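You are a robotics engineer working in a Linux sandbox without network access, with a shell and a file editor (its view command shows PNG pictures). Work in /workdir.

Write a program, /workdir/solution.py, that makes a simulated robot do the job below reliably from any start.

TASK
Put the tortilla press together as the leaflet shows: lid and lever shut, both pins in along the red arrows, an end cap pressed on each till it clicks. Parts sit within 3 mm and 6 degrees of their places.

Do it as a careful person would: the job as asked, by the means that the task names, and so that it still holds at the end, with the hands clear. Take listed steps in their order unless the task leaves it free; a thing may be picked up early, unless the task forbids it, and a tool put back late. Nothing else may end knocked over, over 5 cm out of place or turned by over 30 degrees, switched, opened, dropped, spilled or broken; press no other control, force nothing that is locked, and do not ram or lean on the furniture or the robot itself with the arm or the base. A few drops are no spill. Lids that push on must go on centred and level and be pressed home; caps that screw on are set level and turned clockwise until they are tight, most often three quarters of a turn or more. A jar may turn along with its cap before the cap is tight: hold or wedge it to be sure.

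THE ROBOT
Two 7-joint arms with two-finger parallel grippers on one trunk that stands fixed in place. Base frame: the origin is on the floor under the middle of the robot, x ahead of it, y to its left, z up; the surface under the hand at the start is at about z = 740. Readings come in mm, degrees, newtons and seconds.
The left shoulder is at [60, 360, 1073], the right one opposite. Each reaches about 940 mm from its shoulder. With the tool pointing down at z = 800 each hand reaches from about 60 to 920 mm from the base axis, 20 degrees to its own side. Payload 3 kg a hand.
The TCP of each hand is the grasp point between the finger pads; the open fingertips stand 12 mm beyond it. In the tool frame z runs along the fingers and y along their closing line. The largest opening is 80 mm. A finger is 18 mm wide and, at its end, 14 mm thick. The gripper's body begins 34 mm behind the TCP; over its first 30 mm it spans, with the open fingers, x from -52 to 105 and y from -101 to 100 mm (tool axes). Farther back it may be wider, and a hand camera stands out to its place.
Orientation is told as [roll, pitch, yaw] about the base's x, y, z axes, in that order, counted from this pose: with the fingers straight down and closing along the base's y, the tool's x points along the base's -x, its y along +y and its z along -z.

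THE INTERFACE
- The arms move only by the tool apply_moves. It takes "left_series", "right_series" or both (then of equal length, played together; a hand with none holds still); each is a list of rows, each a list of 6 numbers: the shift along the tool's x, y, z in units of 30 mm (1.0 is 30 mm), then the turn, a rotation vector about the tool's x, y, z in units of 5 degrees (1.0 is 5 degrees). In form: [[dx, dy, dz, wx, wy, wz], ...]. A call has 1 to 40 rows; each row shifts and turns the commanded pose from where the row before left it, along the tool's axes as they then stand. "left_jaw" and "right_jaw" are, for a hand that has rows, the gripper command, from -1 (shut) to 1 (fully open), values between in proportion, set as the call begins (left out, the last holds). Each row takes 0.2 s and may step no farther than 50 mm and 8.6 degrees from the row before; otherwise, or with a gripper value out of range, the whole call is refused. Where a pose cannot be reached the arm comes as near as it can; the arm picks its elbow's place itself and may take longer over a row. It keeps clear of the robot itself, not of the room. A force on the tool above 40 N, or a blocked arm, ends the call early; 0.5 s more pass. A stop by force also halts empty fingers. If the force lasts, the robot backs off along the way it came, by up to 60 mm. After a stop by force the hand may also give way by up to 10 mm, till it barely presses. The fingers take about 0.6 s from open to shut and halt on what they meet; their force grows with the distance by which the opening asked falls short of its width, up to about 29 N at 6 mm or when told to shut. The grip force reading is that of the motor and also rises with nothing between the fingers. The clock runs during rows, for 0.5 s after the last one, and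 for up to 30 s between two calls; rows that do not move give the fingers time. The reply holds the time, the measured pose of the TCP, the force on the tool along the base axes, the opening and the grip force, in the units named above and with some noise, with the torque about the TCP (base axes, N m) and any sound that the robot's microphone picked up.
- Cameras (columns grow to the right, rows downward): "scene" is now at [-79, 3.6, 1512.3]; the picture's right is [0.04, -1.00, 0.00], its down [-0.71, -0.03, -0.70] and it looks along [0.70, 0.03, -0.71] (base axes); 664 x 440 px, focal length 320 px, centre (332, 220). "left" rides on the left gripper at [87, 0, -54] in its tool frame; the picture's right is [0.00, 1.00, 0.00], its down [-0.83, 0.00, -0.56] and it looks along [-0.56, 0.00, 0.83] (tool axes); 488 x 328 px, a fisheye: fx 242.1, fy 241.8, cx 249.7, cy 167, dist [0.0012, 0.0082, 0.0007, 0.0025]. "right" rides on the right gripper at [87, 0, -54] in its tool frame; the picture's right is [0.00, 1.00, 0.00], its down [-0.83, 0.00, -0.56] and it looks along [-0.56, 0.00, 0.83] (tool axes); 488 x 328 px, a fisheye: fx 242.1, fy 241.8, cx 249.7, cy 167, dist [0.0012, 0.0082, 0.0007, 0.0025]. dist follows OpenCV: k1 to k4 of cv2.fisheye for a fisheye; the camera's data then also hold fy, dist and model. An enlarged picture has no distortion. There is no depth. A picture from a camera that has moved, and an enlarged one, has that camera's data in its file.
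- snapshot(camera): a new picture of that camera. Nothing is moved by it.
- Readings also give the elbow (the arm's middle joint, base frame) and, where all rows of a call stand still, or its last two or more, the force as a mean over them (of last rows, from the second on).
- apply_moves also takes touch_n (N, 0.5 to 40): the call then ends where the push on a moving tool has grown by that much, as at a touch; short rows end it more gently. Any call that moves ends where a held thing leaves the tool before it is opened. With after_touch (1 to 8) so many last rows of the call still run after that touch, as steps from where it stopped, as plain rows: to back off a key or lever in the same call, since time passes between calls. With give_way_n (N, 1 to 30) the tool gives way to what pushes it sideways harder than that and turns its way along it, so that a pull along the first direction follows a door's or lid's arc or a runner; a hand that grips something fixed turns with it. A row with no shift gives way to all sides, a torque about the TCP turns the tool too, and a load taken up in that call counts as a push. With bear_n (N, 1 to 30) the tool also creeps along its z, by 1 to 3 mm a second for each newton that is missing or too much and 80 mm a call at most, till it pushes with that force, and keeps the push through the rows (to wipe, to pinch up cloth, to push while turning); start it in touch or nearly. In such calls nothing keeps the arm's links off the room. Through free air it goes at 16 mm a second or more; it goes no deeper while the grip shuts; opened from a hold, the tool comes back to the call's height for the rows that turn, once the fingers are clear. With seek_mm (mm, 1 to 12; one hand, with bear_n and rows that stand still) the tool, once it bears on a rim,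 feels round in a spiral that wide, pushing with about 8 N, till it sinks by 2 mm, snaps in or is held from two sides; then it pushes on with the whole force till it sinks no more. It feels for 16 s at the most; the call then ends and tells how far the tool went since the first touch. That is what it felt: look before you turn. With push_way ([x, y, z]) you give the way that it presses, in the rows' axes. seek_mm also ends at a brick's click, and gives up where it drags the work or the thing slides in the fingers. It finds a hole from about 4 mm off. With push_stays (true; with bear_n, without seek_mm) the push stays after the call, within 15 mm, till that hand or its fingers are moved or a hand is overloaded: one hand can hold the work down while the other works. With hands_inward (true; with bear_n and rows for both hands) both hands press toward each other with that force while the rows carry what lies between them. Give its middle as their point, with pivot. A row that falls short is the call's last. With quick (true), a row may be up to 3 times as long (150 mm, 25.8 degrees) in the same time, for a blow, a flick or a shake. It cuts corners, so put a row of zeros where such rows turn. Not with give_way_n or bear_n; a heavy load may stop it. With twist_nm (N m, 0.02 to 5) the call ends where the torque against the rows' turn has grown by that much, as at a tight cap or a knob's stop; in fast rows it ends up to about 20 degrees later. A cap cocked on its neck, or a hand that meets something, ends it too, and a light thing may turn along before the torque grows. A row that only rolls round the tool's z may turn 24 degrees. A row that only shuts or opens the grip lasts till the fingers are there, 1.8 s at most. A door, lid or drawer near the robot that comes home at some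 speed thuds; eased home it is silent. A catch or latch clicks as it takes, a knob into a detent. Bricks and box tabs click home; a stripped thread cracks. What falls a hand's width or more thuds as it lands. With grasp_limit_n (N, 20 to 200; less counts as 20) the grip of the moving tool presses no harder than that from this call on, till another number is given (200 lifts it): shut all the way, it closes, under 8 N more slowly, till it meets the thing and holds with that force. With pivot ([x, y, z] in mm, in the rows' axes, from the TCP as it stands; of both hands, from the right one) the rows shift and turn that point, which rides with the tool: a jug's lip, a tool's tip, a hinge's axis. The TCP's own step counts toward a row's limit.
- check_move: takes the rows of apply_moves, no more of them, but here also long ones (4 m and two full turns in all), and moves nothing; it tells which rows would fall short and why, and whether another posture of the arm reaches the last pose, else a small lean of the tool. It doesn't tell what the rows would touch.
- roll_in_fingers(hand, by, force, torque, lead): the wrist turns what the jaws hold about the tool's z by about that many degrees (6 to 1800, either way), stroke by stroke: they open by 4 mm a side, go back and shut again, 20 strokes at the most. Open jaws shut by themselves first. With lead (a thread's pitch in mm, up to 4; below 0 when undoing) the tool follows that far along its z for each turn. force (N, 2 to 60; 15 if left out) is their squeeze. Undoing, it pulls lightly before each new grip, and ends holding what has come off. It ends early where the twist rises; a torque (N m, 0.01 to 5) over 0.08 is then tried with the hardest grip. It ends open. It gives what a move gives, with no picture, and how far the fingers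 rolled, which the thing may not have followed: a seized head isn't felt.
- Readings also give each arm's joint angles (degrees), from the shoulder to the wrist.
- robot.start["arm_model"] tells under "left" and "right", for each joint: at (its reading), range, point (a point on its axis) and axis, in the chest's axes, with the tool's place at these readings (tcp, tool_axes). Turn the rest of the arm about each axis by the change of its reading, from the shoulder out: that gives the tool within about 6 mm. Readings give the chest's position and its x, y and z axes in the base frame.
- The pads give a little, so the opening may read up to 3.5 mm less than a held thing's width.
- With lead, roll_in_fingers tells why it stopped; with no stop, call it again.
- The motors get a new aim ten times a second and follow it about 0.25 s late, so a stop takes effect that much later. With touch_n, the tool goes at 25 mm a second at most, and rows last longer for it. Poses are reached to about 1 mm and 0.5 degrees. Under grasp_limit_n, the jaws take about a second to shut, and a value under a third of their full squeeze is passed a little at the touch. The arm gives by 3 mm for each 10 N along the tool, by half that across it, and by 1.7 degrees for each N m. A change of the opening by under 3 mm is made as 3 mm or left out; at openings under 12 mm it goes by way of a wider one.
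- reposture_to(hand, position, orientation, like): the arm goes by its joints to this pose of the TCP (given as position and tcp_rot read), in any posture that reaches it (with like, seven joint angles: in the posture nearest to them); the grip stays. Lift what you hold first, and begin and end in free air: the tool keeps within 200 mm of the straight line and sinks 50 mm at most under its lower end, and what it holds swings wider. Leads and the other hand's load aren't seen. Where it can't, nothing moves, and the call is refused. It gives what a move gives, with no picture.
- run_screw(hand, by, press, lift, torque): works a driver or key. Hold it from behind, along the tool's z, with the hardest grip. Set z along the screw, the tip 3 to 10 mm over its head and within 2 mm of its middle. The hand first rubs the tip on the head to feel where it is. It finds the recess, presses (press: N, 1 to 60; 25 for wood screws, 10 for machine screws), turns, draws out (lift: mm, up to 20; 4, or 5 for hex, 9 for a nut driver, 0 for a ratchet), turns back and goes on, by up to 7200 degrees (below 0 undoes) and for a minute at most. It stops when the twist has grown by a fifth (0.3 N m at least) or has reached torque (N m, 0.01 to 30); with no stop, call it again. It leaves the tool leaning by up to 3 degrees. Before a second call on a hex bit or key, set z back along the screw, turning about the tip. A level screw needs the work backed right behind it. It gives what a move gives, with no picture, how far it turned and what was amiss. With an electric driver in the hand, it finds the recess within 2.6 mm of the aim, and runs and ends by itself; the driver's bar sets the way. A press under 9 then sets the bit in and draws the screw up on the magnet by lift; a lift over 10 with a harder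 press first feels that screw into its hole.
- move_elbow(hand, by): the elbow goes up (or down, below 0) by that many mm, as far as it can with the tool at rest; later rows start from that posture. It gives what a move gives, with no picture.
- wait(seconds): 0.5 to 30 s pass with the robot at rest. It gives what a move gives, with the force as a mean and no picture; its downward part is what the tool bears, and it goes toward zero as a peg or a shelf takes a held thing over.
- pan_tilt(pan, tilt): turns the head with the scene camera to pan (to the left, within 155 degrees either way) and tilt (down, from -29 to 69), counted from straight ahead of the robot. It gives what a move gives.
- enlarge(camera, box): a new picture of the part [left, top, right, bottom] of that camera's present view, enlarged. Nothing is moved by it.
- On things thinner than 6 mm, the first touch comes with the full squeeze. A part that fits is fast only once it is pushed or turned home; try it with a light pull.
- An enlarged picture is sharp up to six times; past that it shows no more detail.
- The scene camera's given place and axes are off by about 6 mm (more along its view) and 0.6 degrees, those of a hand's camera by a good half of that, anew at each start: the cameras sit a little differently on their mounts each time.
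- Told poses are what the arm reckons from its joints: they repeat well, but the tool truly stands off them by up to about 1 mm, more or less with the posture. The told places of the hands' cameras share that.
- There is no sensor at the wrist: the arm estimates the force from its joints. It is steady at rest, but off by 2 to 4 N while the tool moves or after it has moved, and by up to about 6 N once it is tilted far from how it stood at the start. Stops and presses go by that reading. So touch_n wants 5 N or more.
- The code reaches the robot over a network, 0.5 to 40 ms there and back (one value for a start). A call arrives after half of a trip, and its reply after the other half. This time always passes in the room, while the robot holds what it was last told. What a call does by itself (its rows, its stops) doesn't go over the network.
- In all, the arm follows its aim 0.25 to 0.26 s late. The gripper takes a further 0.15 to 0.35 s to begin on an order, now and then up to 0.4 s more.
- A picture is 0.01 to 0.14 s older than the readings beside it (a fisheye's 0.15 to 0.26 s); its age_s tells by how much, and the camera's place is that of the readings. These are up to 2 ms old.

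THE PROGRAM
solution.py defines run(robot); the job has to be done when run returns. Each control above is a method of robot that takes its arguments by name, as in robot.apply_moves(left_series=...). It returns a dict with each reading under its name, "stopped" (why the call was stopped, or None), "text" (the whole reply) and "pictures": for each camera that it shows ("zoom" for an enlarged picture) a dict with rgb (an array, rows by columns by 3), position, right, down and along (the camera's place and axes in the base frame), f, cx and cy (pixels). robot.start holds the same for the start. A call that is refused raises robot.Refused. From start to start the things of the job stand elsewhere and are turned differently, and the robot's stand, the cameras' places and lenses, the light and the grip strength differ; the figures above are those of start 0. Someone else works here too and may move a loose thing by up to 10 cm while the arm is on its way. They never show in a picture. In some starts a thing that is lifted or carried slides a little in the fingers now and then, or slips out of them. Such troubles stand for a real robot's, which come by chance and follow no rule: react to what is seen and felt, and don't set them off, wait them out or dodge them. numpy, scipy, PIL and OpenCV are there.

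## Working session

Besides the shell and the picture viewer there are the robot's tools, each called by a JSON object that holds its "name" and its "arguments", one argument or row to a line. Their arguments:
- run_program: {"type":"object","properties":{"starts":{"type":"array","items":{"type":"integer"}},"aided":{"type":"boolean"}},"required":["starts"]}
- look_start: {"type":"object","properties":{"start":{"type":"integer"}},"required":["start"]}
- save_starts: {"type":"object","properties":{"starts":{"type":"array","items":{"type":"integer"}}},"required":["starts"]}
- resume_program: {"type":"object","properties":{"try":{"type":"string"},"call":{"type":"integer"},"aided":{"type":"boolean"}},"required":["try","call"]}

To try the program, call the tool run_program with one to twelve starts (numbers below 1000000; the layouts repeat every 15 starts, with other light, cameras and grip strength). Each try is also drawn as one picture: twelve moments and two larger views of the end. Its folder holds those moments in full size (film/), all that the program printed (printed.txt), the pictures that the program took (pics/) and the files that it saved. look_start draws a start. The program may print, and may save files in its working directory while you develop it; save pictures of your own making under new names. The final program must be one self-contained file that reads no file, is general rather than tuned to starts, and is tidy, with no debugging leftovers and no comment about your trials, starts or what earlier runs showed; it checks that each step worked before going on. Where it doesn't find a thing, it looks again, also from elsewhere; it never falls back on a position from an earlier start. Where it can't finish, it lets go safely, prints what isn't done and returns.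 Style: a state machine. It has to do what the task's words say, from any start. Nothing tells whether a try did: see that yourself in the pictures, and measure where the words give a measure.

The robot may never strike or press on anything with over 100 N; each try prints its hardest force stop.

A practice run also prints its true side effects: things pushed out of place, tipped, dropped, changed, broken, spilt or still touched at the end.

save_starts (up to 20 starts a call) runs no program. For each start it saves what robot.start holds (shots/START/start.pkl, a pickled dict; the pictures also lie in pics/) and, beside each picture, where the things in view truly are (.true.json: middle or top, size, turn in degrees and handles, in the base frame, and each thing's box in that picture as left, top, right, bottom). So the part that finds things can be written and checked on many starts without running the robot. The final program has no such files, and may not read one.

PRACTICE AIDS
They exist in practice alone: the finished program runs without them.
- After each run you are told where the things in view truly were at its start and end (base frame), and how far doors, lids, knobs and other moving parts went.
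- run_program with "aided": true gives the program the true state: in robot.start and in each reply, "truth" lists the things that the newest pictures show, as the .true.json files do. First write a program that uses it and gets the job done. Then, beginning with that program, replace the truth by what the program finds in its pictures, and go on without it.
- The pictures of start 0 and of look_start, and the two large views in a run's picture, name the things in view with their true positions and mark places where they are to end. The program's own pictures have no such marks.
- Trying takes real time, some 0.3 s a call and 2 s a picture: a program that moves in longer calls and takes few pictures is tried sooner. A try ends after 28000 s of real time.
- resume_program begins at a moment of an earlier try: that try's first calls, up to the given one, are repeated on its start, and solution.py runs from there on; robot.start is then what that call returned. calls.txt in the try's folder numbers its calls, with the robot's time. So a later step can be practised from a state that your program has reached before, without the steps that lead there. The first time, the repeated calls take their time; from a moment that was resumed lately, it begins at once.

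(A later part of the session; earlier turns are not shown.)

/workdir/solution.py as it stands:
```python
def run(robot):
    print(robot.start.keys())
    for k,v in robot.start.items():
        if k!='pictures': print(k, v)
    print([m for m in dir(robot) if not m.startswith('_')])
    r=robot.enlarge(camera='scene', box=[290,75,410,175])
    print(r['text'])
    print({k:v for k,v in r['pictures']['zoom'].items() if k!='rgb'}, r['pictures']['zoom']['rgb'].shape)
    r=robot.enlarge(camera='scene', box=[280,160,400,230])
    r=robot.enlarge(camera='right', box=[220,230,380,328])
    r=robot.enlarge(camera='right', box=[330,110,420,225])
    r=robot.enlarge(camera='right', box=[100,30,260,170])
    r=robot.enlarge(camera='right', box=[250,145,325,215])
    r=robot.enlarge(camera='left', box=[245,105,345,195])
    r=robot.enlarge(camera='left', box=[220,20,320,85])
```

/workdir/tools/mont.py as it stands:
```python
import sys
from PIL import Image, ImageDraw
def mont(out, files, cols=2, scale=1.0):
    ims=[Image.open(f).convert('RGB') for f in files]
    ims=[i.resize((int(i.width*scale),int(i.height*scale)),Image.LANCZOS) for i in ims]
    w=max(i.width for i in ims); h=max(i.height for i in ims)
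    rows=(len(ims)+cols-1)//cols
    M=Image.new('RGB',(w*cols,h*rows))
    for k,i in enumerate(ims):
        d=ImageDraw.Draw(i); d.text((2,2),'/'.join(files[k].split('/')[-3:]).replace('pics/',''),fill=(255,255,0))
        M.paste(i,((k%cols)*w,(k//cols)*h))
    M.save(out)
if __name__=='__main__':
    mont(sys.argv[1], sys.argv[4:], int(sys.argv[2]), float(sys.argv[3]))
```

View /workdir/v/a.png

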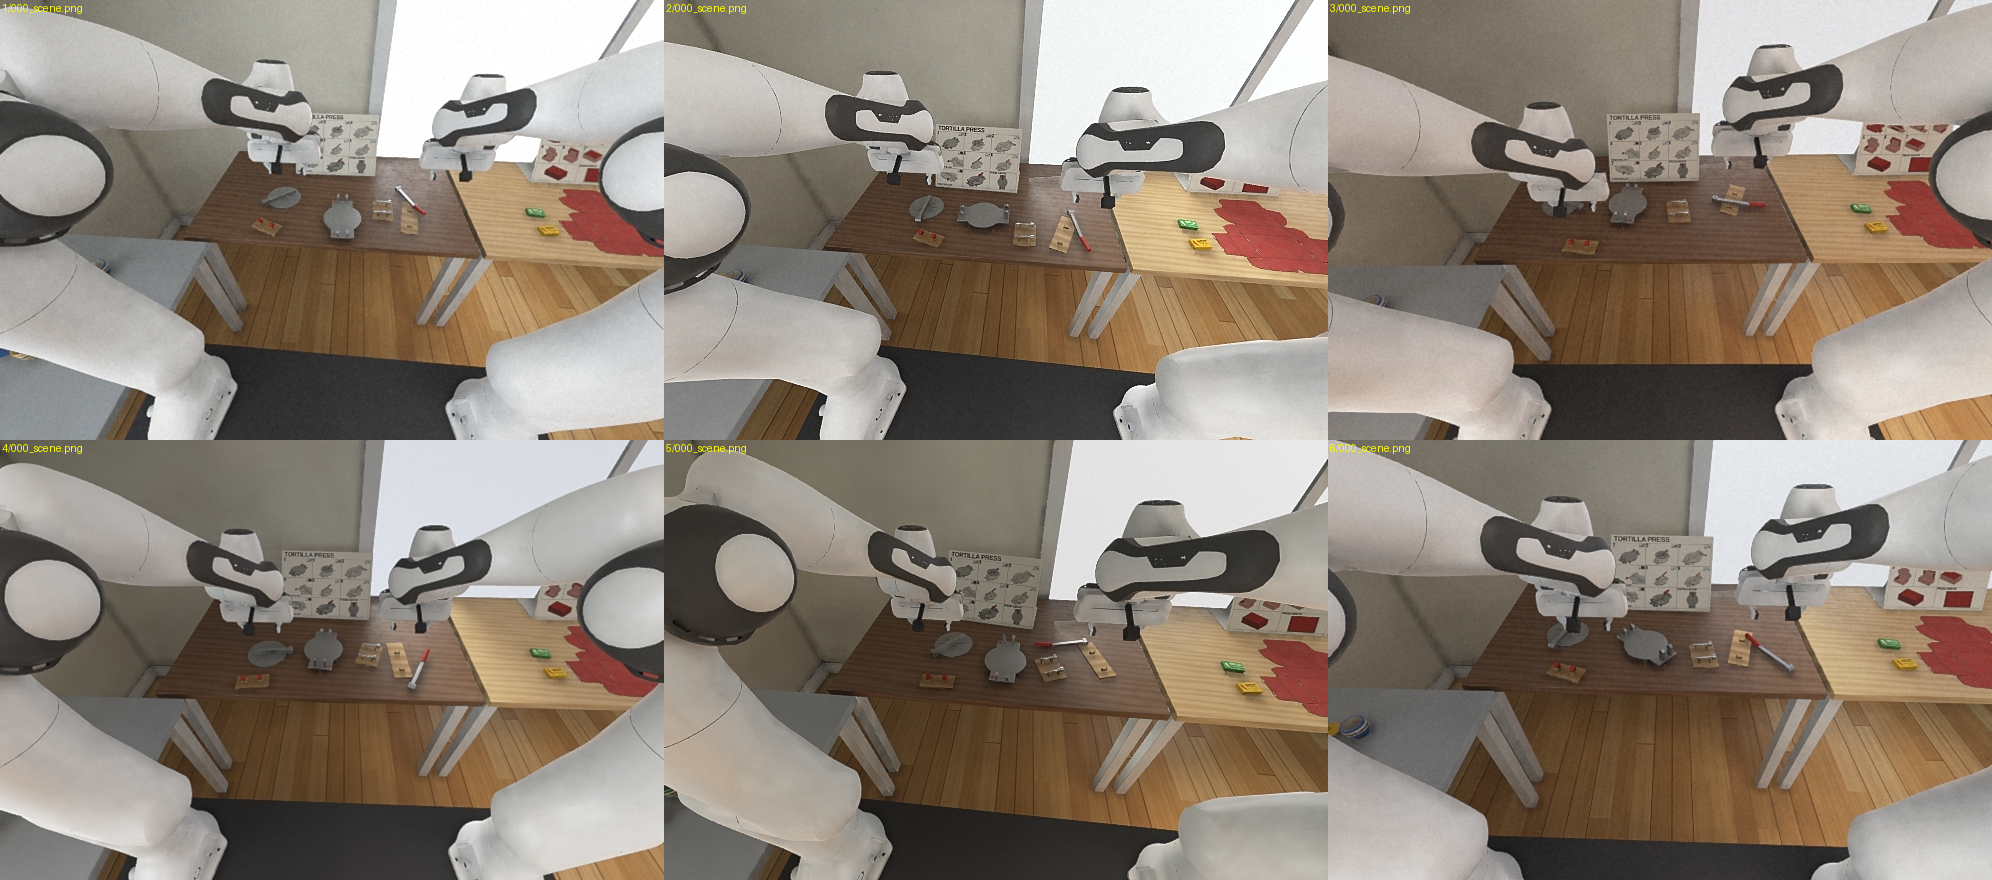

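View /workdir/v/b.png

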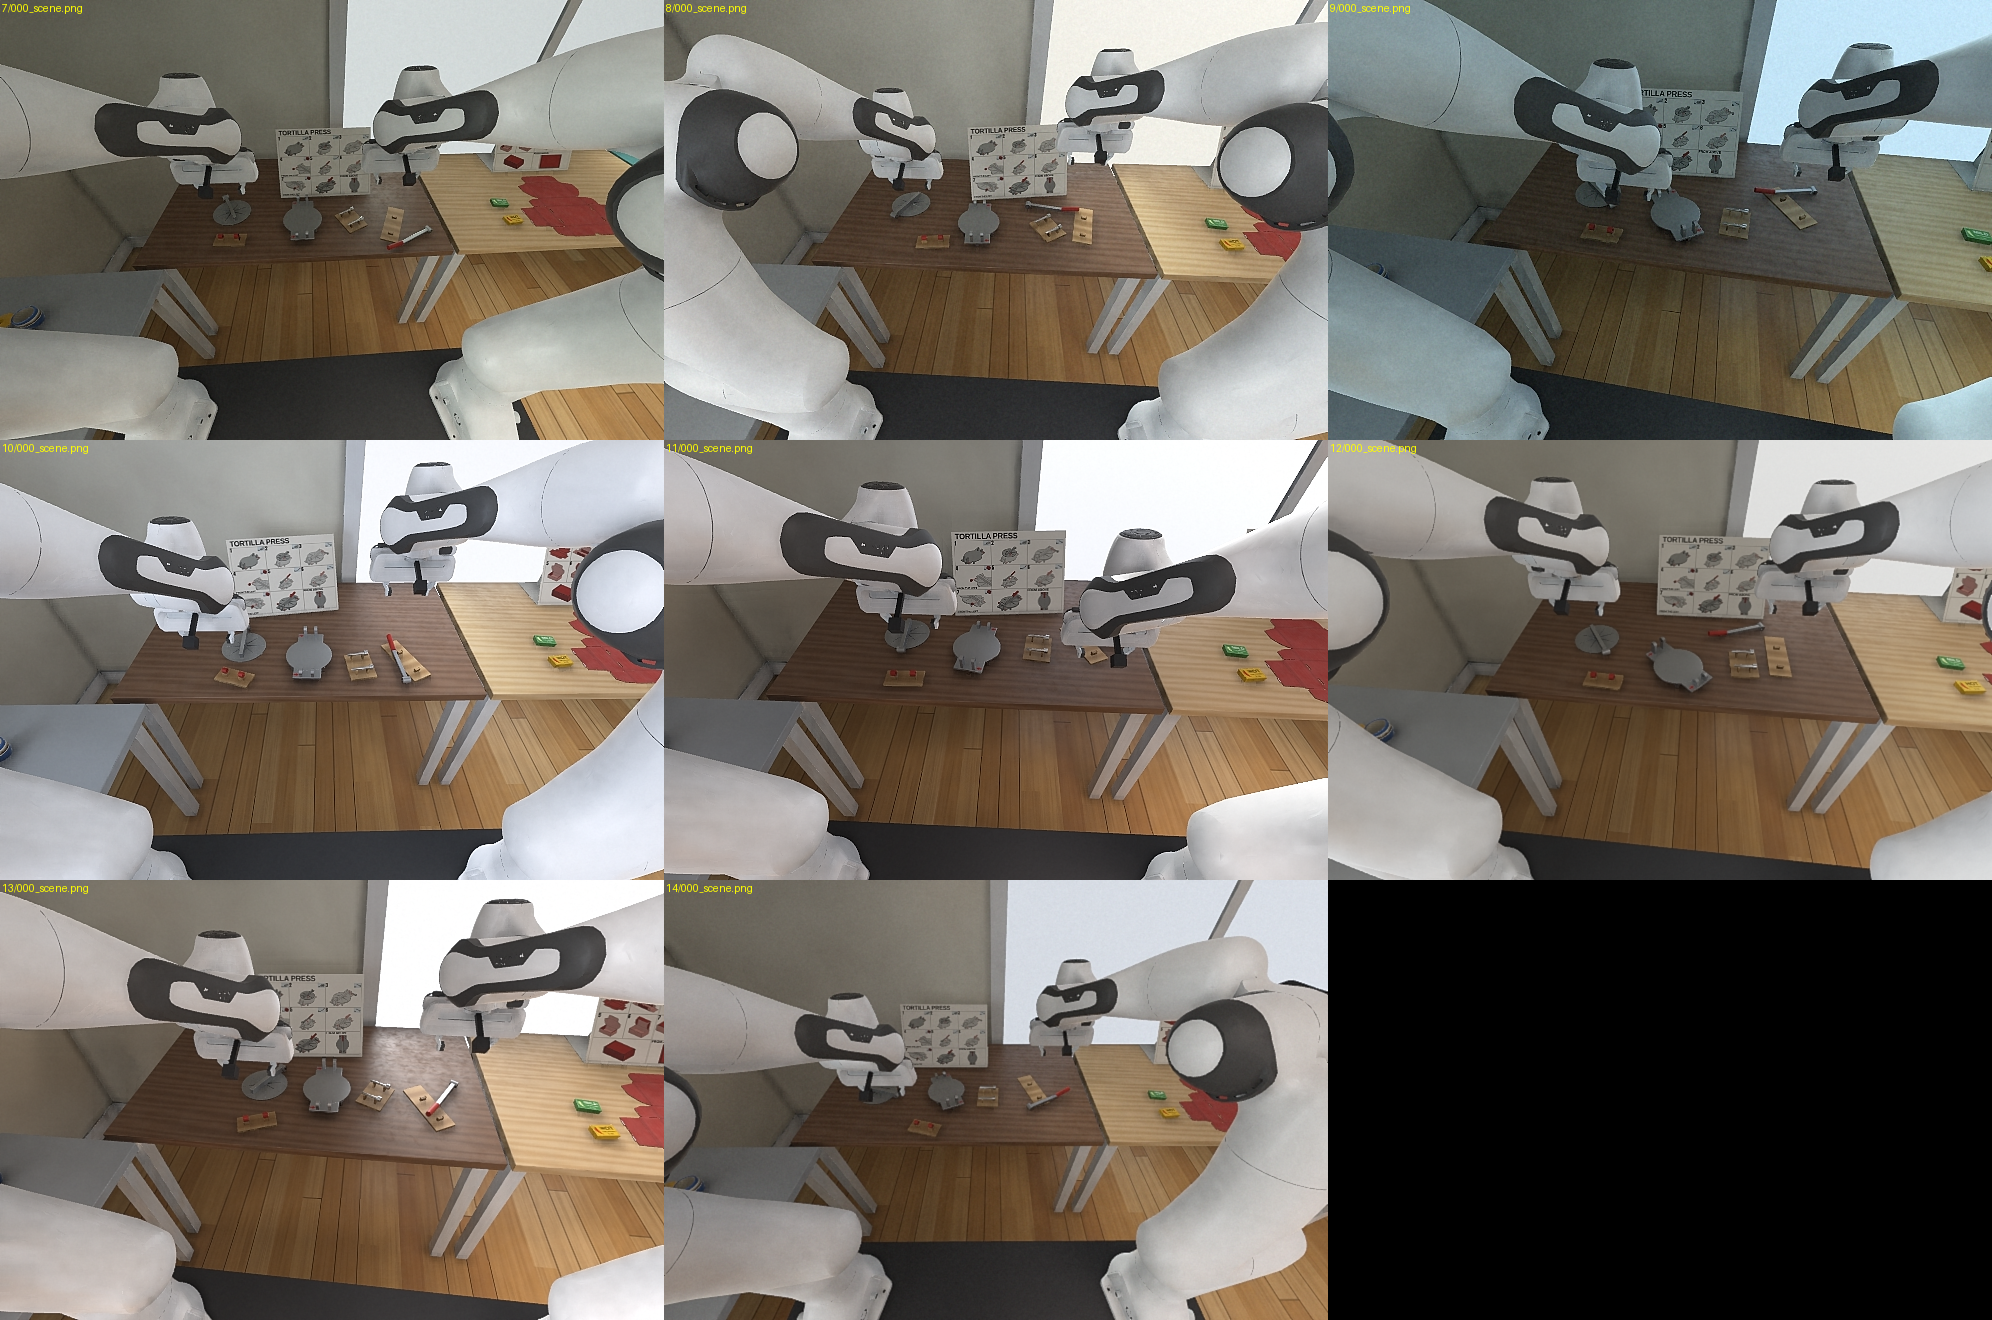

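```bash
cd /workdir; for i in 3 4 5 6; do cat runs/002_start0/pics/00${i}_zoom.json; echo; done
mkdir -p exp; cat > exp/lib0.py <<'EOF'
import numpy as np, time, pickle, os
from scipy.spatial.transform import Rotation as Rot
R0=np.diag([-1.,1,-1])
def rpy(r,p,y): return Rot.from_euler('xyz',[r,p,y],degrees=True).as_matrix()@R0
def rz(a): return Rot.from_euler('z',a,degrees=True).as_matrix()
def ry(a): return Rot.from_euler('y',a,degrees=True).as_matrix()
def rx(a): return Rot.from_euler('x',a,degrees=True).as_matrix()
def to_rpy(R): return Rot.from_matrix(R@R0.T).as_euler('xyz',degrees=True)
CAM=np.array([87,0,-54.]); CR=np.array([[0,1,0],[-.8274,0,-.5616],[-.5616,0,.8274]]).T
class B:
    def __init__(s,robot):
        s.r=robot; s.s=dict(robot.start); s.log=[]
    def up(s,r):
        s.s.update(r); s.last=r; return r
    def pose(s,h): return np.array(s.s[h+'_position'],float), rpy(*s.s[h+'_tcp_rot'])
    def rows(s,h,p,R,step=40,ang=7,n=None,frm=None):
        p0,Ra=frm or s.pose(h)
        w=Rot.from_matrix(Ra.T@R).as_rotvec()
        n=n or max(1,int(np.ceil(max(np.linalg.norm(p-p0)/step,np.degrees(np.linalg.norm(w))/ang))))
        out=[]
        for k in range(n):
            Rk=Ra@Rot.from_rotvec(w*k/n).as_matrix()
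            out.append(list(map(float,np.r_[Rk.T@(p-p0)/n/30,np.degrees(w)/n/5])))
        return out
    def move(s,h,p,R=None,jaw=None,step=40,ang=7,**kw):
        p=np.array(p,float)
        if R is None: R=s.pose(h)[1]
        rows=s.rows(h,p,R,step,ang)
        while rows:
            a={h+'_series':rows[:40]}; rows=rows[40:]
            if jaw is not None: a[h+'_jaw']=jaw
            t=time.time()
            r=s.up(s.r.apply_moves(**a,**kw))
            if r['stopped']: break
        q,Q=s.pose(h)
        print(h,'->',p.round(1),to_rpy(R).round(1),'err',(q-p).round(1),round(np.degrees(Rot.from_matrix(Q.T@R).magnitude()),1),'F',r[h+'_contact_force'],'T',r[h+'_wrist_torque'],'open',r[h+'_opening'],r[h+'_finger_force'],'stop',r['stopped'],'J',r[h+'_joint angles'],'t',round(time.time()-t,1),list(r['pictures']))
        return r
    def jaw(s,h,mm,n=4,**kw):
        r=s.up(s.r.apply_moves(**{h+'_series':[[0]*6]*n,h+'_jaw':mm/40-1},**kw))
        print(h,'jaw',mm,r[h+'_opening'],r[h+'_finger_force'],r[h+'_contact_force'],r['stopped']); return r
    def campose(s,h):
        p,R=s.pose(h); return p+R@CAM, R@CR
    def zoom(s,h,P,rad,tag=''):
        P=np.array(P,float)
        if h=='scene':
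            c=s.scene; d=P-c['position']; v=np.array([d@c['right'],d@c['down'],d@c['along']])
            u=np.array([c['cx'],c['cy']])+c['f']*v[:2]/v[2]; hw=c['f']*rad/v[2]; W,H=664,440
        else:
            c,C=s.campose(h); v=C.T@(P-c); th=np.arctan2(np.hypot(*v[:2]),v[2])
            u=np.array([249.7,167])+242*th*v[:2]/max(1e-9,np.hypot(*v[:2])); hw=242*np.arctan(rad/np.linalg.norm(v)); W,H=488,328
        box=[max(0,u[0]-hw),max(0,u[1]-hw),min(W,u[0]+hw),min(H,u[1]+hw)]
        t=time.time()
        r=s.r.enlarge(camera=h,box=[int(round(x)) for x in box])
        z=r['pictures']['zoom']; z=dict(z); z['tag']=tag; z['hand']=h; z['truth']=r.get('truth')
        if h!='scene': z['tool']=s.pose(h); z['opening']=s.s[h+'_opening']
        s.log.append(z); print('zoom',tag,np.round(box),z['rgb'].shape,z['f'],round(time.time()-t,1))
        return z
    def save(s,name):
        pickle.dump(s.log,open(name,'wb'))
    def truth(s,name):
        return [t for t in s.r.start['truth'] if t['name']==name]
    def look(s,h,P,dist,yaw,pitch=0,roll=0):
        R=rz(yaw)@ry(pitch)@rx(roll)@R0
        c=np.array(P,float)-dist*(R@CR[:,2])
        return s.move(h,c-R@CAM,R)
EOF
cat > exp/e1.py <<'EOF'
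def run(robot):
    b=B(robot); print(os.getcwd())
    base=np.array(b.truth('press base')[0]['centre'])
    b.move('right',[500,-350,1100])
    r=robot.snapshot(camera='scene'); b.scene=r['pictures']['scene']
    robot.enlarge(camera='scene', box=[295,80,410,170])
    robot.enlarge(camera='scene', box=[297,92,352,128])
    robot.enlarge(camera='scene', box=[345,92,405,128])
    robot.enlarge(camera='scene', box=[297,115,352,168])
    robot.enlarge(camera='scene', box=[345,115,405,168])
    b.look('left',base,300,0,20); b.zoom('left',base,140,'base')
    b.look('left',base,260,-50,0); b.zoom('left',base,140,'base')
    b.look('left',base,260,-74,-25); b.zoom('left',base,140,'base')
    tall=base+rz(-74)@[0,-95,15]; low=base+rz(-74)@[0,95,5]
    b.zoom('left',tall,55,'tall'); b.zoom('left',low,55,'low')
    b.look('left',tall,220,16,-25); b.zoom('left',tall,55,'tall');b.zoom('left',base,120,'base')
    lid=np.array(b.truth('press lid')[0]['centre'])
    b.look('left',lid,260,0,25); b.zoom('left',lid,120,'lid')
    b.look('left',lid,260,41,-20); b.zoom('left',lid,120,'lid')
    b.zoom('left',lid+rz(-139)@[0,85,0],40,'lidk')
    b.look('left',lid,260,-49,-20); b.zoom('left',lid,120,'lid')
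    b.move('left',[550,350,1050],R0)
    b.save('e1.pkl')
EOF
cat exp/lib0.py exp/e1.py > solution.py
```

```text
{"position": [500.4, -187.9, 1144.9], "right": [0.0003, 1.0, -0.0004], "down": [0.8272, -0.0001, 0.5618], "along": [0.5618, -0.0006, -0.8272], "f": 566.1, "cx": 81.8, "cy": -83.1, "age_s": 0.231}
{"position": [500.4, -187.9, 1144.9], "right": [0.0004, 1.0, -0.0004], "down": [0.8272, -0.0002, 0.5619], "along": [0.5619, -0.0006, -0.8272], "f": 834.3, "cx": -260.8, "cy": 241.6, "age_s": 0.241}
{"position": [500.4, -187.9, 1144.9], "right": [0.0005, 1.0, -0.0004], "down": [0.8272, -0.0002, 0.5619], "along": [0.5619, -0.0007, -0.8272], "f": 567.1, "cx": 460.7, "cy": 450.9, "age_s": 0.251}
{"position": [500.4, -187.9, 1144.9], "right": [0.0005, 1.0, -0.0004], "down": [0.8272, -0.0002, 0.5619], "along": [0.5619, -0.0007, -0.8272], "f": 1502.2, "cx": -1.8, "cy": 158.5, "age_s": 0.251}
```

{"name": "run_program", "arguments": {
  "starts": [0],
  "aided": true
}}

```text
start 0: the program ran to its end; ended at 25 s after 26 calls; force stops 0; side effects: none; picture: runs/003_start0/film.png
truly, at the start (base frame, mm): press base middle [773.0, 83.0, 776.0], turned -74.0 degrees; press lid middle [771.0, 356.0, 753.0], turned -139.0 degrees; press lever middle [582.0, -324.0, 756.0], turned -156.0 degrees; hinge pin middle [781.0, -113.0, 770.0], turned 17.0 degrees; hinge pin middle [847.0, -92.0, 770.0], turned 17.0 degrees; end cap middle [574.0, 327.0, 769.0], turned 169.0 degrees; end cap middle [563.0, 269.0, 769.0], turned 169.0 degrees; cap rest middle [569.0, 298.0, 751.0], turned -101.0 degrees; lever rest middle [667.0, -282.0, 751.0], turned -123.0 degrees; pin rest middle [814.0, -105.0, 755.0], turned -73.0 degrees
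truly, at the end (base frame, mm): press base middle [773.0, 83.0, 776.0], turned -74.0 degrees; press lid middle [771.0, 356.0, 753.0], turned -139.0 degrees; press lever middle [582.0, -324.0, 756.0], turned -156.0 degrees; hinge pin middle [781.0, -113.0, 770.0], turned 17.0 degrees; hinge pin middle [847.0, -92.0, 770.0], turned 17.0 degrees; end cap middle [574.0, 327.0, 769.0], turned 169.0 degrees; end cap middle [563.0, 269.0, 769.0], turned 169.0 degrees; cap rest middle [569.0, 298.0, 751.0], turned -101.0 degrees; lever rest middle [667.0, -282.0, 751.0], turned -123.0 degrees
/workdir/runs/003_start0
right -> [ 500. -350. 1100.] [0. 0. 0.] err [-0.5 -0.2 -0.8] 0.1 F [1.2, 1.4, -0.2] T [-0.19, -0.04, -0.08] open 80.0 0.0 stop None J [6.4, -20.1, -4.8, 135.7, -1.7, 64.2, 2.6] t 1.1 []
left -> [762.9  83.  986.4] [ 0. 20.  0.] err [-19.7  23.   12.8] 2.3 F [-0.5, 0.0, 0.3] T [-0.03, -0.2, -0.19] open 80.0 0.1 stop None J [16.9, 63.4, 6.3, 27.0, 0.3, 106.4, 20.7] t 2.9 []
zoom base [131.  72. 332. 273.] (488, 488, 3) 504.9 1.0
left -> [735.1 128.2 937.1] [  0.   0. -50.] err [ 0.4 -1.   0.4] 0.2 F [-0.7, 0.5, 0.1] T [-0.04, -0.06, -0.21] open 80.0 0.1 stop None J [9.8, 37.7, 11.8, 84.3, -8.3, 58.9, -26.7] t 2.6 []
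zoom base [131.  46. 370. 286.] (488, 488, 3) 409.7 0.9
left -> [739.5 199.9 897.1] [  0. -25. -74.] err [-0.7  0.7 -0.3] 0.5 F [1.8, -0.1, -0.3] T [-0.18, 0.2, -0.3] open 80.0 0.0 stop None J [-17.0, 37.7, 30.4, 101.8, 9.4, 34.7, -75.0] t 1.5 []
zoom base [130.  47. 369. 286.] (488, 488, 3) 412.1 1.5
zoom tall [114. 130. 211. 227.] (488, 488, 3) 1015.9 1.0
zoom low [287. 122. 383. 218.] (488, 488, 3) 1042.3 0.8
left -> [597.8  32.8 891.6] [ -0. -25.  16.] err [ 0.7  0.  -0.9] 0.5 F [2.7, 2.0, 0.4] T [0.01, 0.3, -0.02] open 80.0 0.1 stop None J [76.5, 31.9, -43.3, 121.3, 1.7, 20.3, 55.2] t 3.9 []
zoom tall [189. 108. 308. 227.] (488, 488, 3) 950.7 0.9
zoom base [159. 107. 338. 285.] (488, 488, 3) 576.7 0.9
left -> [785.6 356.  924. ] [ 0. 25.  0.] err [ -7.9 -19.2  -0.8] 2.8 F [-0.8, -0.5, 0.0] T [-0.06, -0.04, -0.13] open 80.0 0.1 stop None J [7.2, 69.4, -19.0, 28.1, 16.8, 106.1, -1.4] t 4.5 []
zoom lid [162.  62. 371. 272.] (488, 488, 3) 478.3 1.2
left -> [687.6 283.5 884.2] [  0. -20.  41.] err [-0.4  1.2 -0.1] 0.4 F [0.2, 2.7, -0.3] T [-0.18, 0.01, -0.02] open 80.0 0.0 stop None J [49.5, 32.5, -41.1, 118.7, 9.8, 24.7, 47.8] t 2.5 []
zoom lid [143.  62. 352. 272.] (488, 488, 3) 489.5 1.0
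zoom lidk [136. 132. 206. 202.] (488, 488, 3) 1485.2 0.9
left -> [698.5 439.4 884.2] [ -0. -20. -49.] err [ 0.9 -0.7  0.2] 0.4 F [0.2, 0.8, -1.3] T [-0.17, -0.14, -0.27] open 80.0 0.1 stop None J [-23.3, 27.7, 15.0, 113.9, 21.3, 30.3, -77.1] t 3.2 []
zoom lid [144.  60. 354. 270.] (488, 488, 3) 489.8 1.1
left -> [ 550.  350. 1050.] [0. 0. 0.] err [ 0.4  0.2 -0.1] 0.5 F [-0.5, 1.2, -1.2] T [-0.11, -0.13, -0.18] open 80.0 0.0 stop None J [-7.8, -8.5, 8.8, 131.6, 1.1, 56.7, 0.0] t 1.7 []
```

```bash
cd /workdir; ls runs/003_start0 runs/003_start0/pics | tr '\n' ' '; P=runs/003_start0/pics; python3 tools/mont.py v/a.png 2 1.3 $(ls $P/*zoom.png | sed -n 2,5p);  python3 tools/mont.py v/b.png 4 1 $(ls $P/*zoom.png | sed -n 6,17p)
```

```text
runs/003_start0: calls.txt e1.pkl film film.png pics printed.txt solution.py  runs/003_start0/pics: 000_left.json 000_left.png 000_right.json 000_right.png 000_scene.json 000_scene.png 002_scene.json 002_scene.png 003_zoom.json 003_zoom.png 004_zoom.json 004_zoom.png 005_zoom.json 005_zoom.png 006_zoom.json 006_zoom.png 007_zoom.json 007_zoom.png 009_zoom.json 009_zoom.png 011_zoom.json 011_zoom.png 014_zoom.json 014_zoom.png 015_zoom.json 015_zoom.png 016_zoom.json 016_zoom.png 018_zoom.json 018_zoom.png 019_zoom.json 019_zoom.png 022_zoom.json 022_zoom.png 024_zoom.json 024_zoom.png 025_zoom.json 025_zoom.png 028_zoom.json 028_zoom.png 
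```

View /workdir/v/a.png

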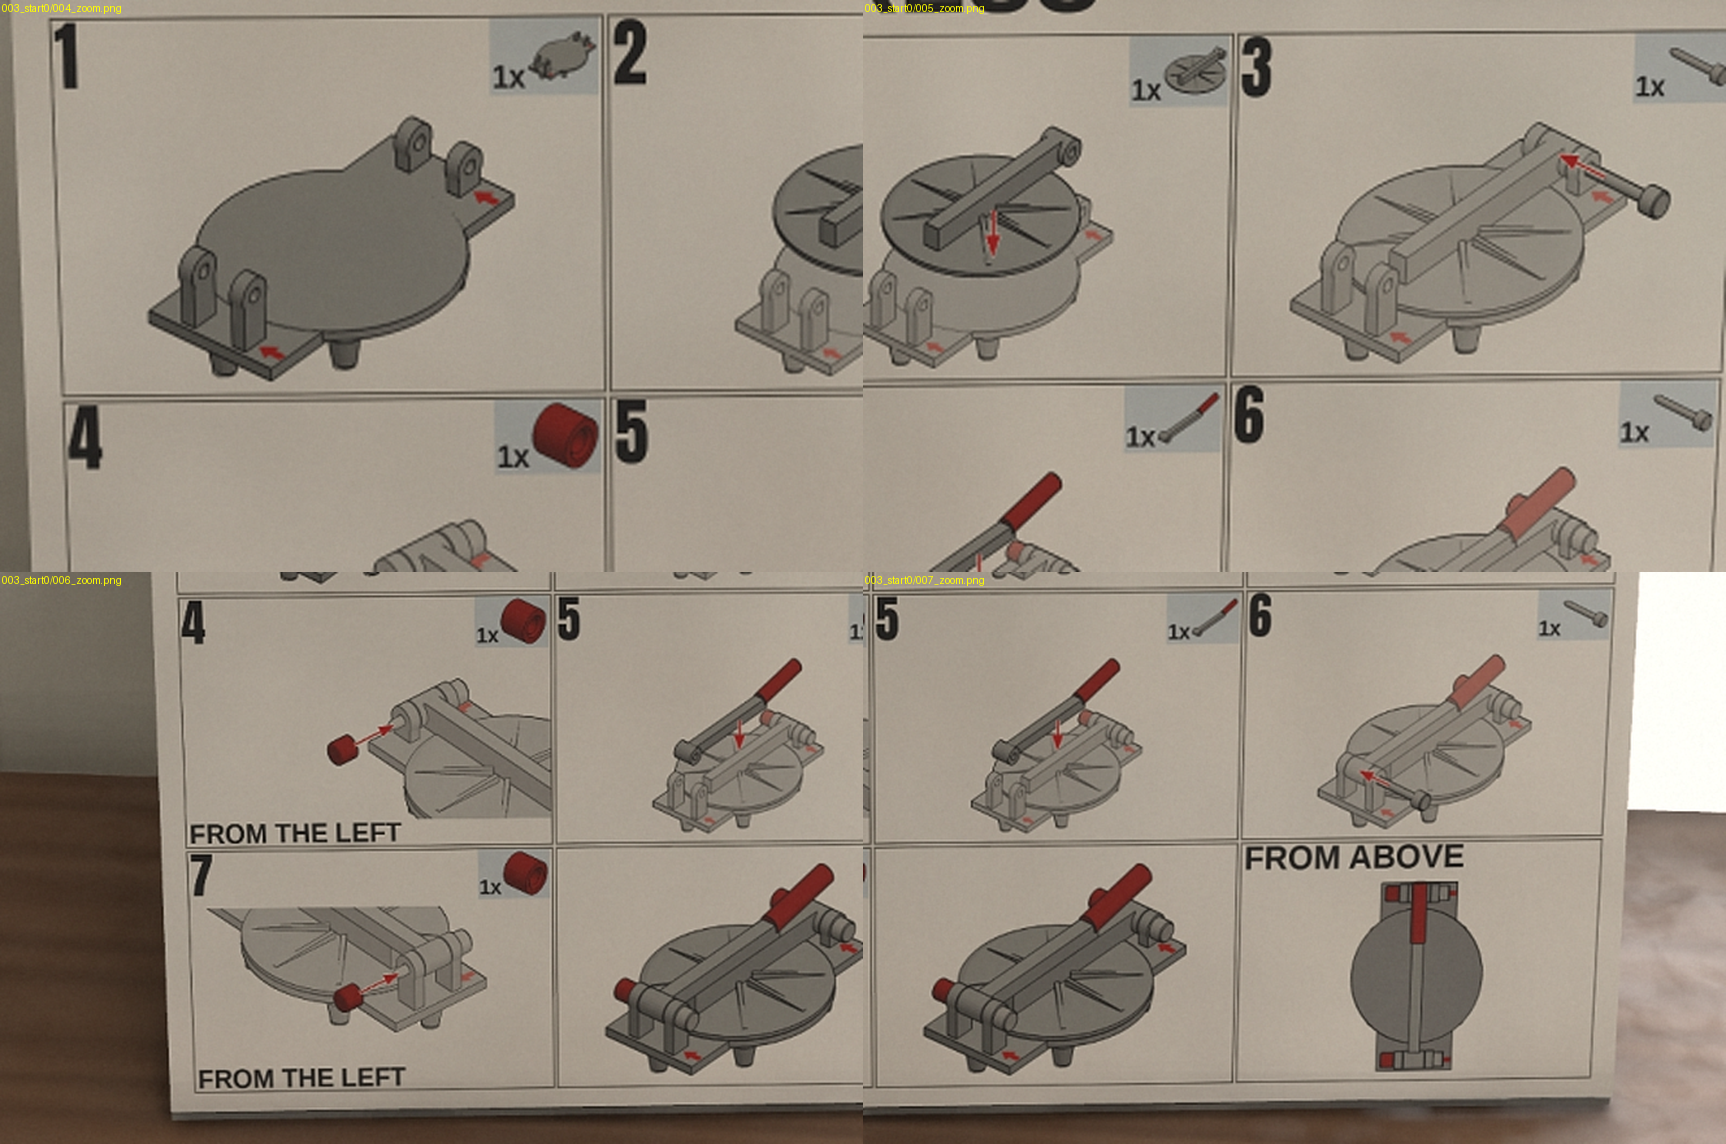

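View /workdir/v/b.png

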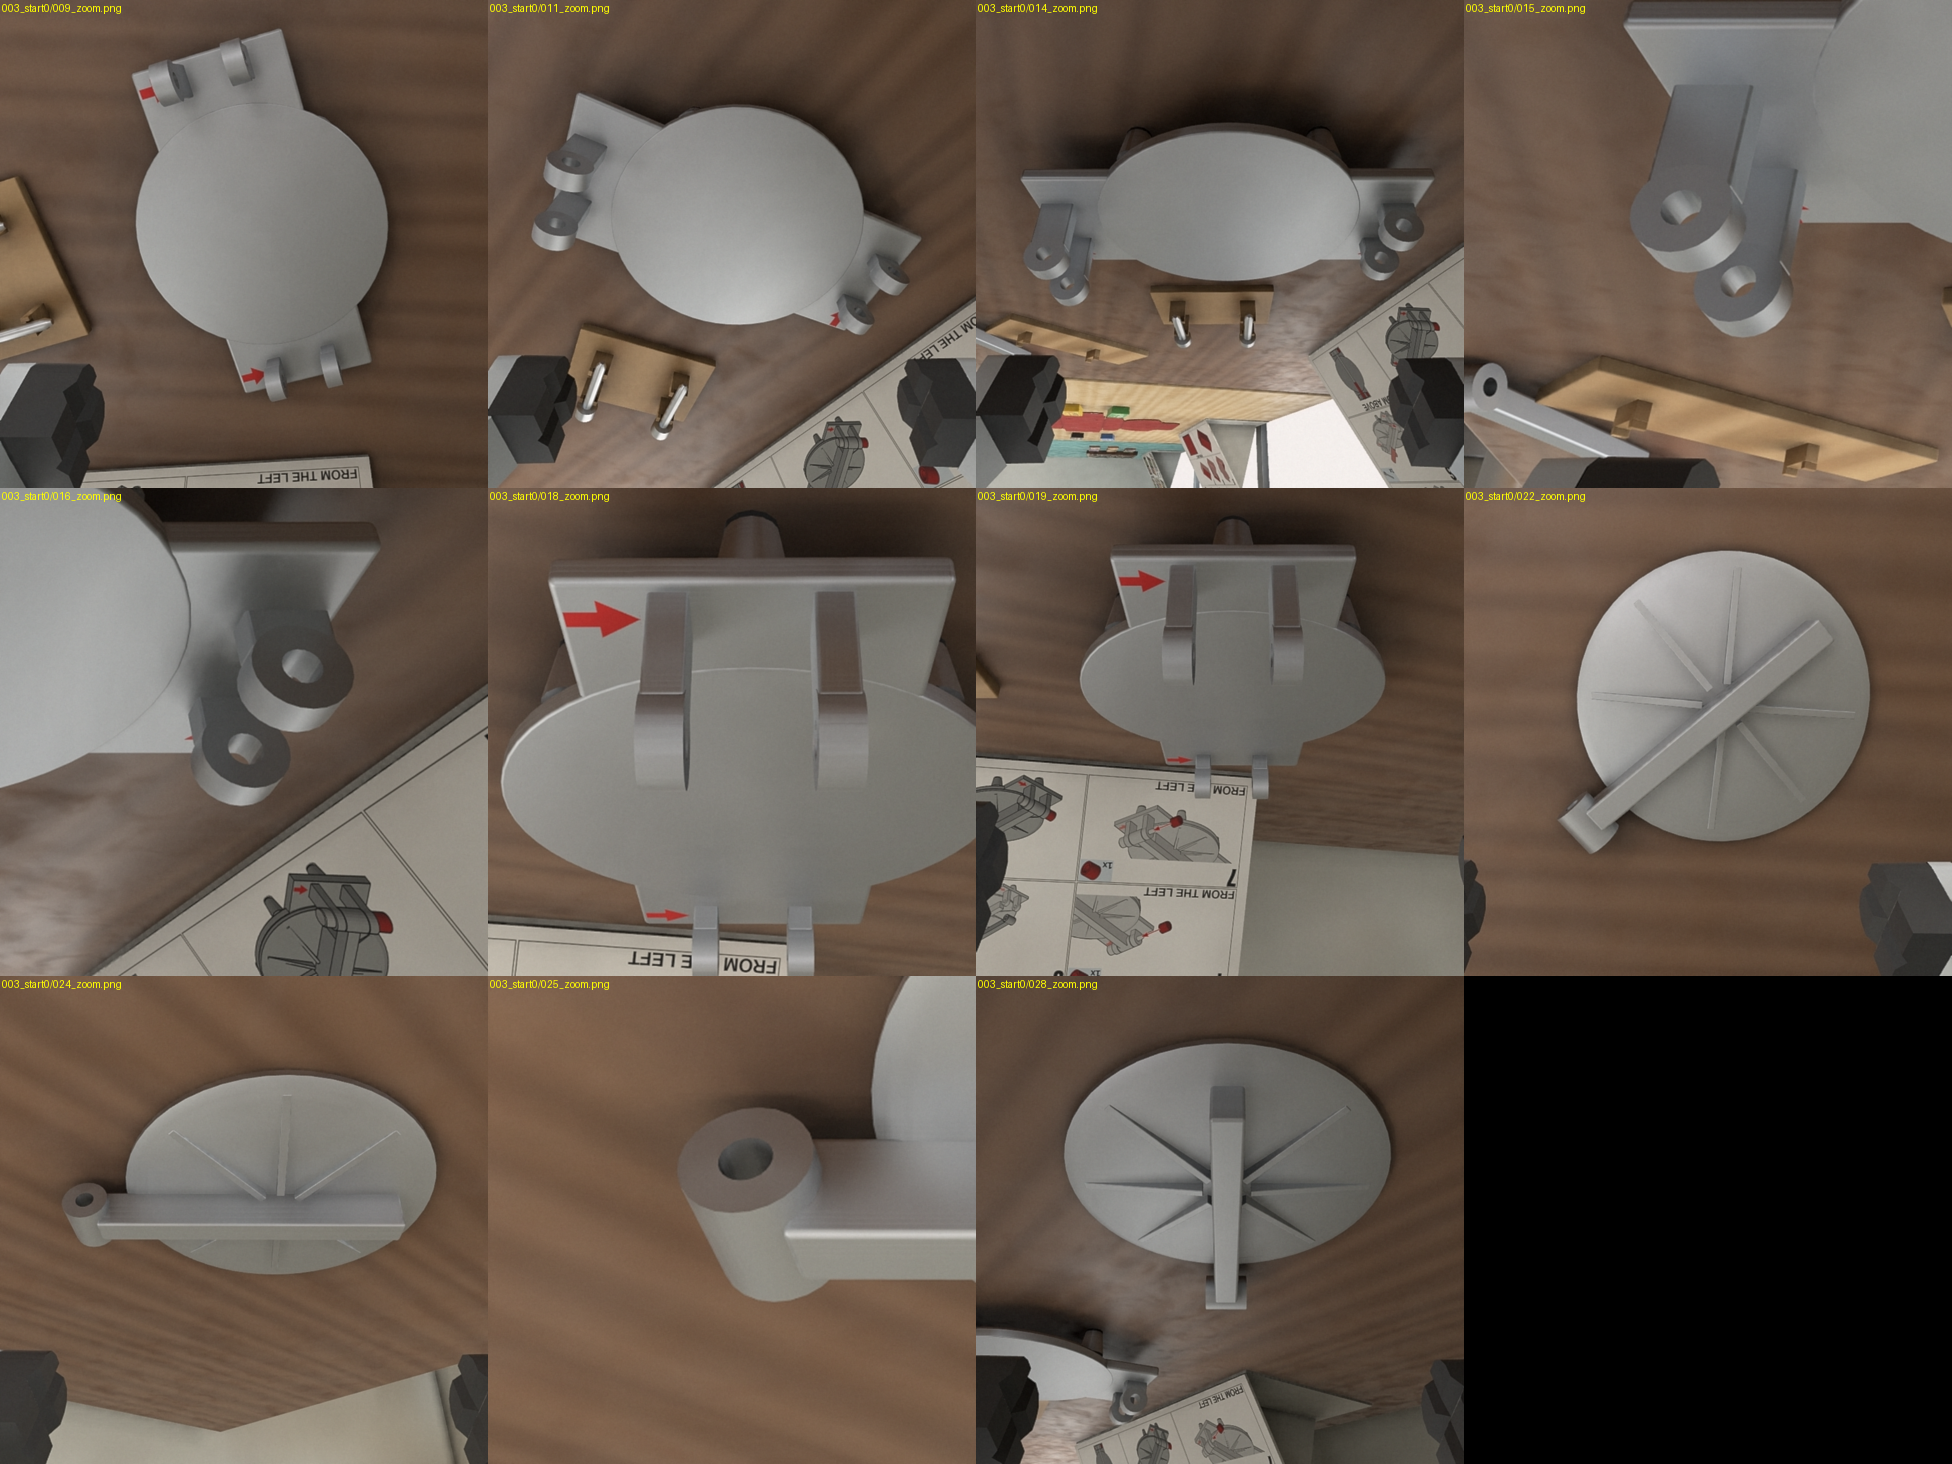

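```bash
cd /workdir; cat > exp/e2.py <<'EOF'
def run(robot):
    b=B(robot)
    lev=np.array(b.truth('press lever')[0]['centre']); A=rz(-156)
    b.look('right',lev,260,24+0,25); b.zoom('right',lev,130,'lever')
    b.look('right',lev,240,24,-20); b.zoom('right',lev,130,'lever')
    b.zoom('right',lev+A@[0,-95,0],35,'leverk'); b.zoom('right',lev+A@[0,75,0],55,'leverh')
    b.look('right',lev,260,-66,0); b.zoom('right',lev,110,'lever')
    pin=np.array(b.truth('hinge pin')[0]['centre'])
    b.look('right',pin,200,17,10); b.zoom('right',pin,48,'pin')
    b.look('right',pin,180,17,-20); b.zoom('right',pin,48,'pin'); b.zoom('right',pin+[30,10,-10],100,'pinrest')
    b.look('right',pin,200,75,-10); b.zoom('right',pin,48,'pin')
    cap=np.array([563,269,769.])
    b.look('left',cap,170,-11,25); b.zoom('left',cap,22,'cap')
    b.look('left',cap,160,-11,-20); b.zoom('left',cap,22,'cap');b.zoom('left',cap+[5,30,-15],80,'caprest')
    b.look('left',cap,160,75,-22); b.zoom('left',cap,22,'cap')
    b.look('left',cap,160,-90,-22); b.zoom('left',cap,22,'cap')
    b.move('left',[600,150,1000],R0)
    p,R=b.pose('left')
    b.zoom('left',p+R@[0,40,0],28,'finger')
    b.jaw('left',20); b.zoom('left',p,28,'finger')
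    b.jaw('left',0); b.zoom('left',p,28,'finger')
    b.jaw('left',80)
    b.move('right',[600,-200,1000],rz(90)@ry(-55)@R0)
    b.zoom('right',p+[0,0,50],170,'hand')
    b.move('left',[600,150,1000],rz(-90)@R0)
    b.zoom('right',p+[0,0,50],170,'hand')
    b.zoom('right',p+[0,0,10],60,'hand')
    b.save('e2.pkl')
EOF
cat exp/lib0.py exp/e2.py > solution.py
```

```text
(no output)
```

{"name": "run_program", "arguments": {
  "starts": [0],
  "aided": true
}}

```text
start 0: the program ran to its end; ended at 40 s after 36 calls; force stops 0; side effects: none; picture: runs/004_start0/film.png
truly, at the start (base frame, mm): press base middle [773.0, 83.0, 776.0], turned -74.0 degrees; press lid middle [771.0, 356.0, 753.0], turned -139.0 degrees; press lever middle [582.0, -324.0, 756.0], turned -156.0 degrees; hinge pin middle [781.0, -113.0, 770.0], turned 17.0 degrees; hinge pin middle [847.0, -92.0, 770.0], turned 17.0 degrees; end cap middle [574.0, 327.0, 769.0], turned 169.0 degrees; end cap middle [563.0, 269.0, 769.0], turned 169.0 degrees; cap rest middle [569.0, 298.0, 751.0], turned -101.0 degrees; lever rest middle [667.0, -282.0, 751.0], turned -123.0 degrees; pin rest middle [814.0, -105.0, 755.0], turned -73.0 degrees
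truly, at the end (base frame, mm): press base middle [773.0, 83.0, 776.0], turned -74.0 degrees; press lid middle [771.0, 356.0, 753.0], turned -139.0 degrees; press lever middle [582.0, -324.0, 756.0], turned -156.0 degrees; hinge pin middle [781.0, -113.0, 770.0], turned 17.0 degrees; hinge pin middle [847.0, -92.0, 770.0], turned 17.0 degrees; end cap middle [574.0, 327.0, 769.0], turned 169.0 degrees; end cap middle [563.0, 269.0, 769.0], turned 169.0 degrees; lever rest middle [667.0, -282.0, 751.0], turned -123.0 degrees; cap rest middle [569.0, 298.0, 751.0], turned -101.0 degrees; pin rest middle [814.0, -105.0, 755.0], turned -73.0 degrees
 8.2, 103.0, -14.8, 19.0, 12.8] t 1.3 []
zoom pin [185. 104. 311. 230.] (488, 488, 3) 892.5 0.9
zoom pinrest [142.  72. 356. 285.] (488, 488, 3) 471.2 0.8
right -> [ 769.5 -155.8  875.4] [  0. -10.  75.] err [-0.  -0.   0.2] 0.3 F [0.1, 1.1, -1.4] T [-0.23, -0.04, -0.09] open 80.0 0.0 stop None J [-8.3, 48.6, 29.7, 83.1, -17.1, 49.1, -52.8] t 1.5 []
zoom pin [192. 110. 306. 224.] (488, 488, 3) 997.1 1.1
left -> [591.4 263.5 851.1] [  0.  25. -11.] err [-0.5  0.   1. ] 0.2 F [-1.1, 0.3, -0.1] T [-0.11, -0.18, 0.11] open 80.0 0.0 stop None J [7.5, 29.9, 3.2, 108.0, -2.1, 67.2, 0.9] t 1.8 []
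zoom cap [218. 137. 280. 198.] (488, 488, 3) 1820.5 0.8
left -> [534.  274.6 841.7] [  0. -20. -11.] err [-0.1  0.1 -0.7] 0.2 F [0.7, 2.2, 0.3] T [-0.13, 0.01, -0.23] open 80.0 0.0 stop None J [7.7, 14.1, 1.8, 152.1, -2.6, -6.1, 1.0] t 2.1 []
zoom cap [217. 135. 283. 201.] (488, 488, 3) 1764.5 0.9
zoom caprest [187.  44. 399. 256.] (488, 488, 3) 445.4 0.8
left -> [554.7 238.1 840.6] [  0. -22.  75.] err [ 0.4 -0.3 -0.1] 0.2 F [0.4, 2.6, -0.4] T [-0.21, -0.09, -0.07] open 80.0 0.0 stop None J [86.0, 43.1, -62.8, 133.0, 29.8, 33.7, 78.0] t 2.8 []
zoom cap [217. 134. 283. 200.] (488, 488, 3) 1768.0 1.2
left -> [563.  301.  840.6] [ -0. -22. -90.] err [-0.2  0.9  0.6] 0.4 F [0.9, 0.2, 0.5] T [-0.02, -0.03, -0.27] open 80.0 0.1 stop None J [-67.7, 43.9, 63.9, 134.8, -33.8, 31.4, -70.4] t 6.0 []
zoom cap [217. 134. 283. 200.] (488, 488, 3) 1768.0 1.1
left -> [ 600.  150. 1000.] [0. 0. 0.] err [ 1.4 -0.7 -1. ] 0.4 F [-0.8, 1.3, 0.0] T [-0.15, -0.09, -0.29] open 80.0 0.1 stop None J [-28.8, 16.4, 52.8, 116.0, -15.8, 55.3, 32.4] t 2.7 []
zoom finger [282. 203. 403. 324.] (488, 488, 3) 649.7 0.8
left jaw 20 20.2 0.1 [-0.5, 1.5, 0.1] None
zoom finger [186. 204. 315. 328.] (488, 488, 3) 748.0 1.0
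left jaw 0 0.0 20.8 [-0.5, 1.5, 0.0] None
zoom finger [186. 204. 315. 328.] (488, 488, 3) 748.0 0.8
left jaw 80 79.5 0.0 [-0.6, 1.6, 0.0] None
right -> [ 600. -200. 1000.] [  0. -55.  90.] err [-0.6  0.3 -0.2] 0.4 F [1.3, 0.6, -0.9] T [-0.03, -0.17, -0.09] open 80.0 0.1 stop None J [-72.0, 45.2, 82.0, 128.8, 16.1, 38.8, -98.2] t 2.0 []
zoom hand [161. 132. 335. 306.] (488, 488, 3) 573.5 1.5
left -> [ 600.  150. 1000.] [  0.   0. -90.] err [ 0.3 -1.   0.3] 0.2 F [0.1, 1.6, -0.5] T [-0.3, 0.04, -0.06] open 79.5 0.1 stop None J [-42.4, 24.7, 69.0, 115.6, -27.3, 58.4, -50.0] t 2.9 []
zoom hand [161. 132. 335. 306.] (488, 488, 3) 573.5 0.8
zoom hand [216. 165. 280. 230.] (488, 488, 3) 1761.1 0.7
```

```bash
cd /workdir; P=$(ls -d runs/*|tail -1)/pics; python3 tools/mont.py v/a.png 4 0.9 $(ls $P/*zoom.png | sed -n 1,12p);  python3 tools/mont.py v/b.png 4 0.9 $(ls $P/*zoom.png | sed -n 13,24p)
```

```text
(no output)
```

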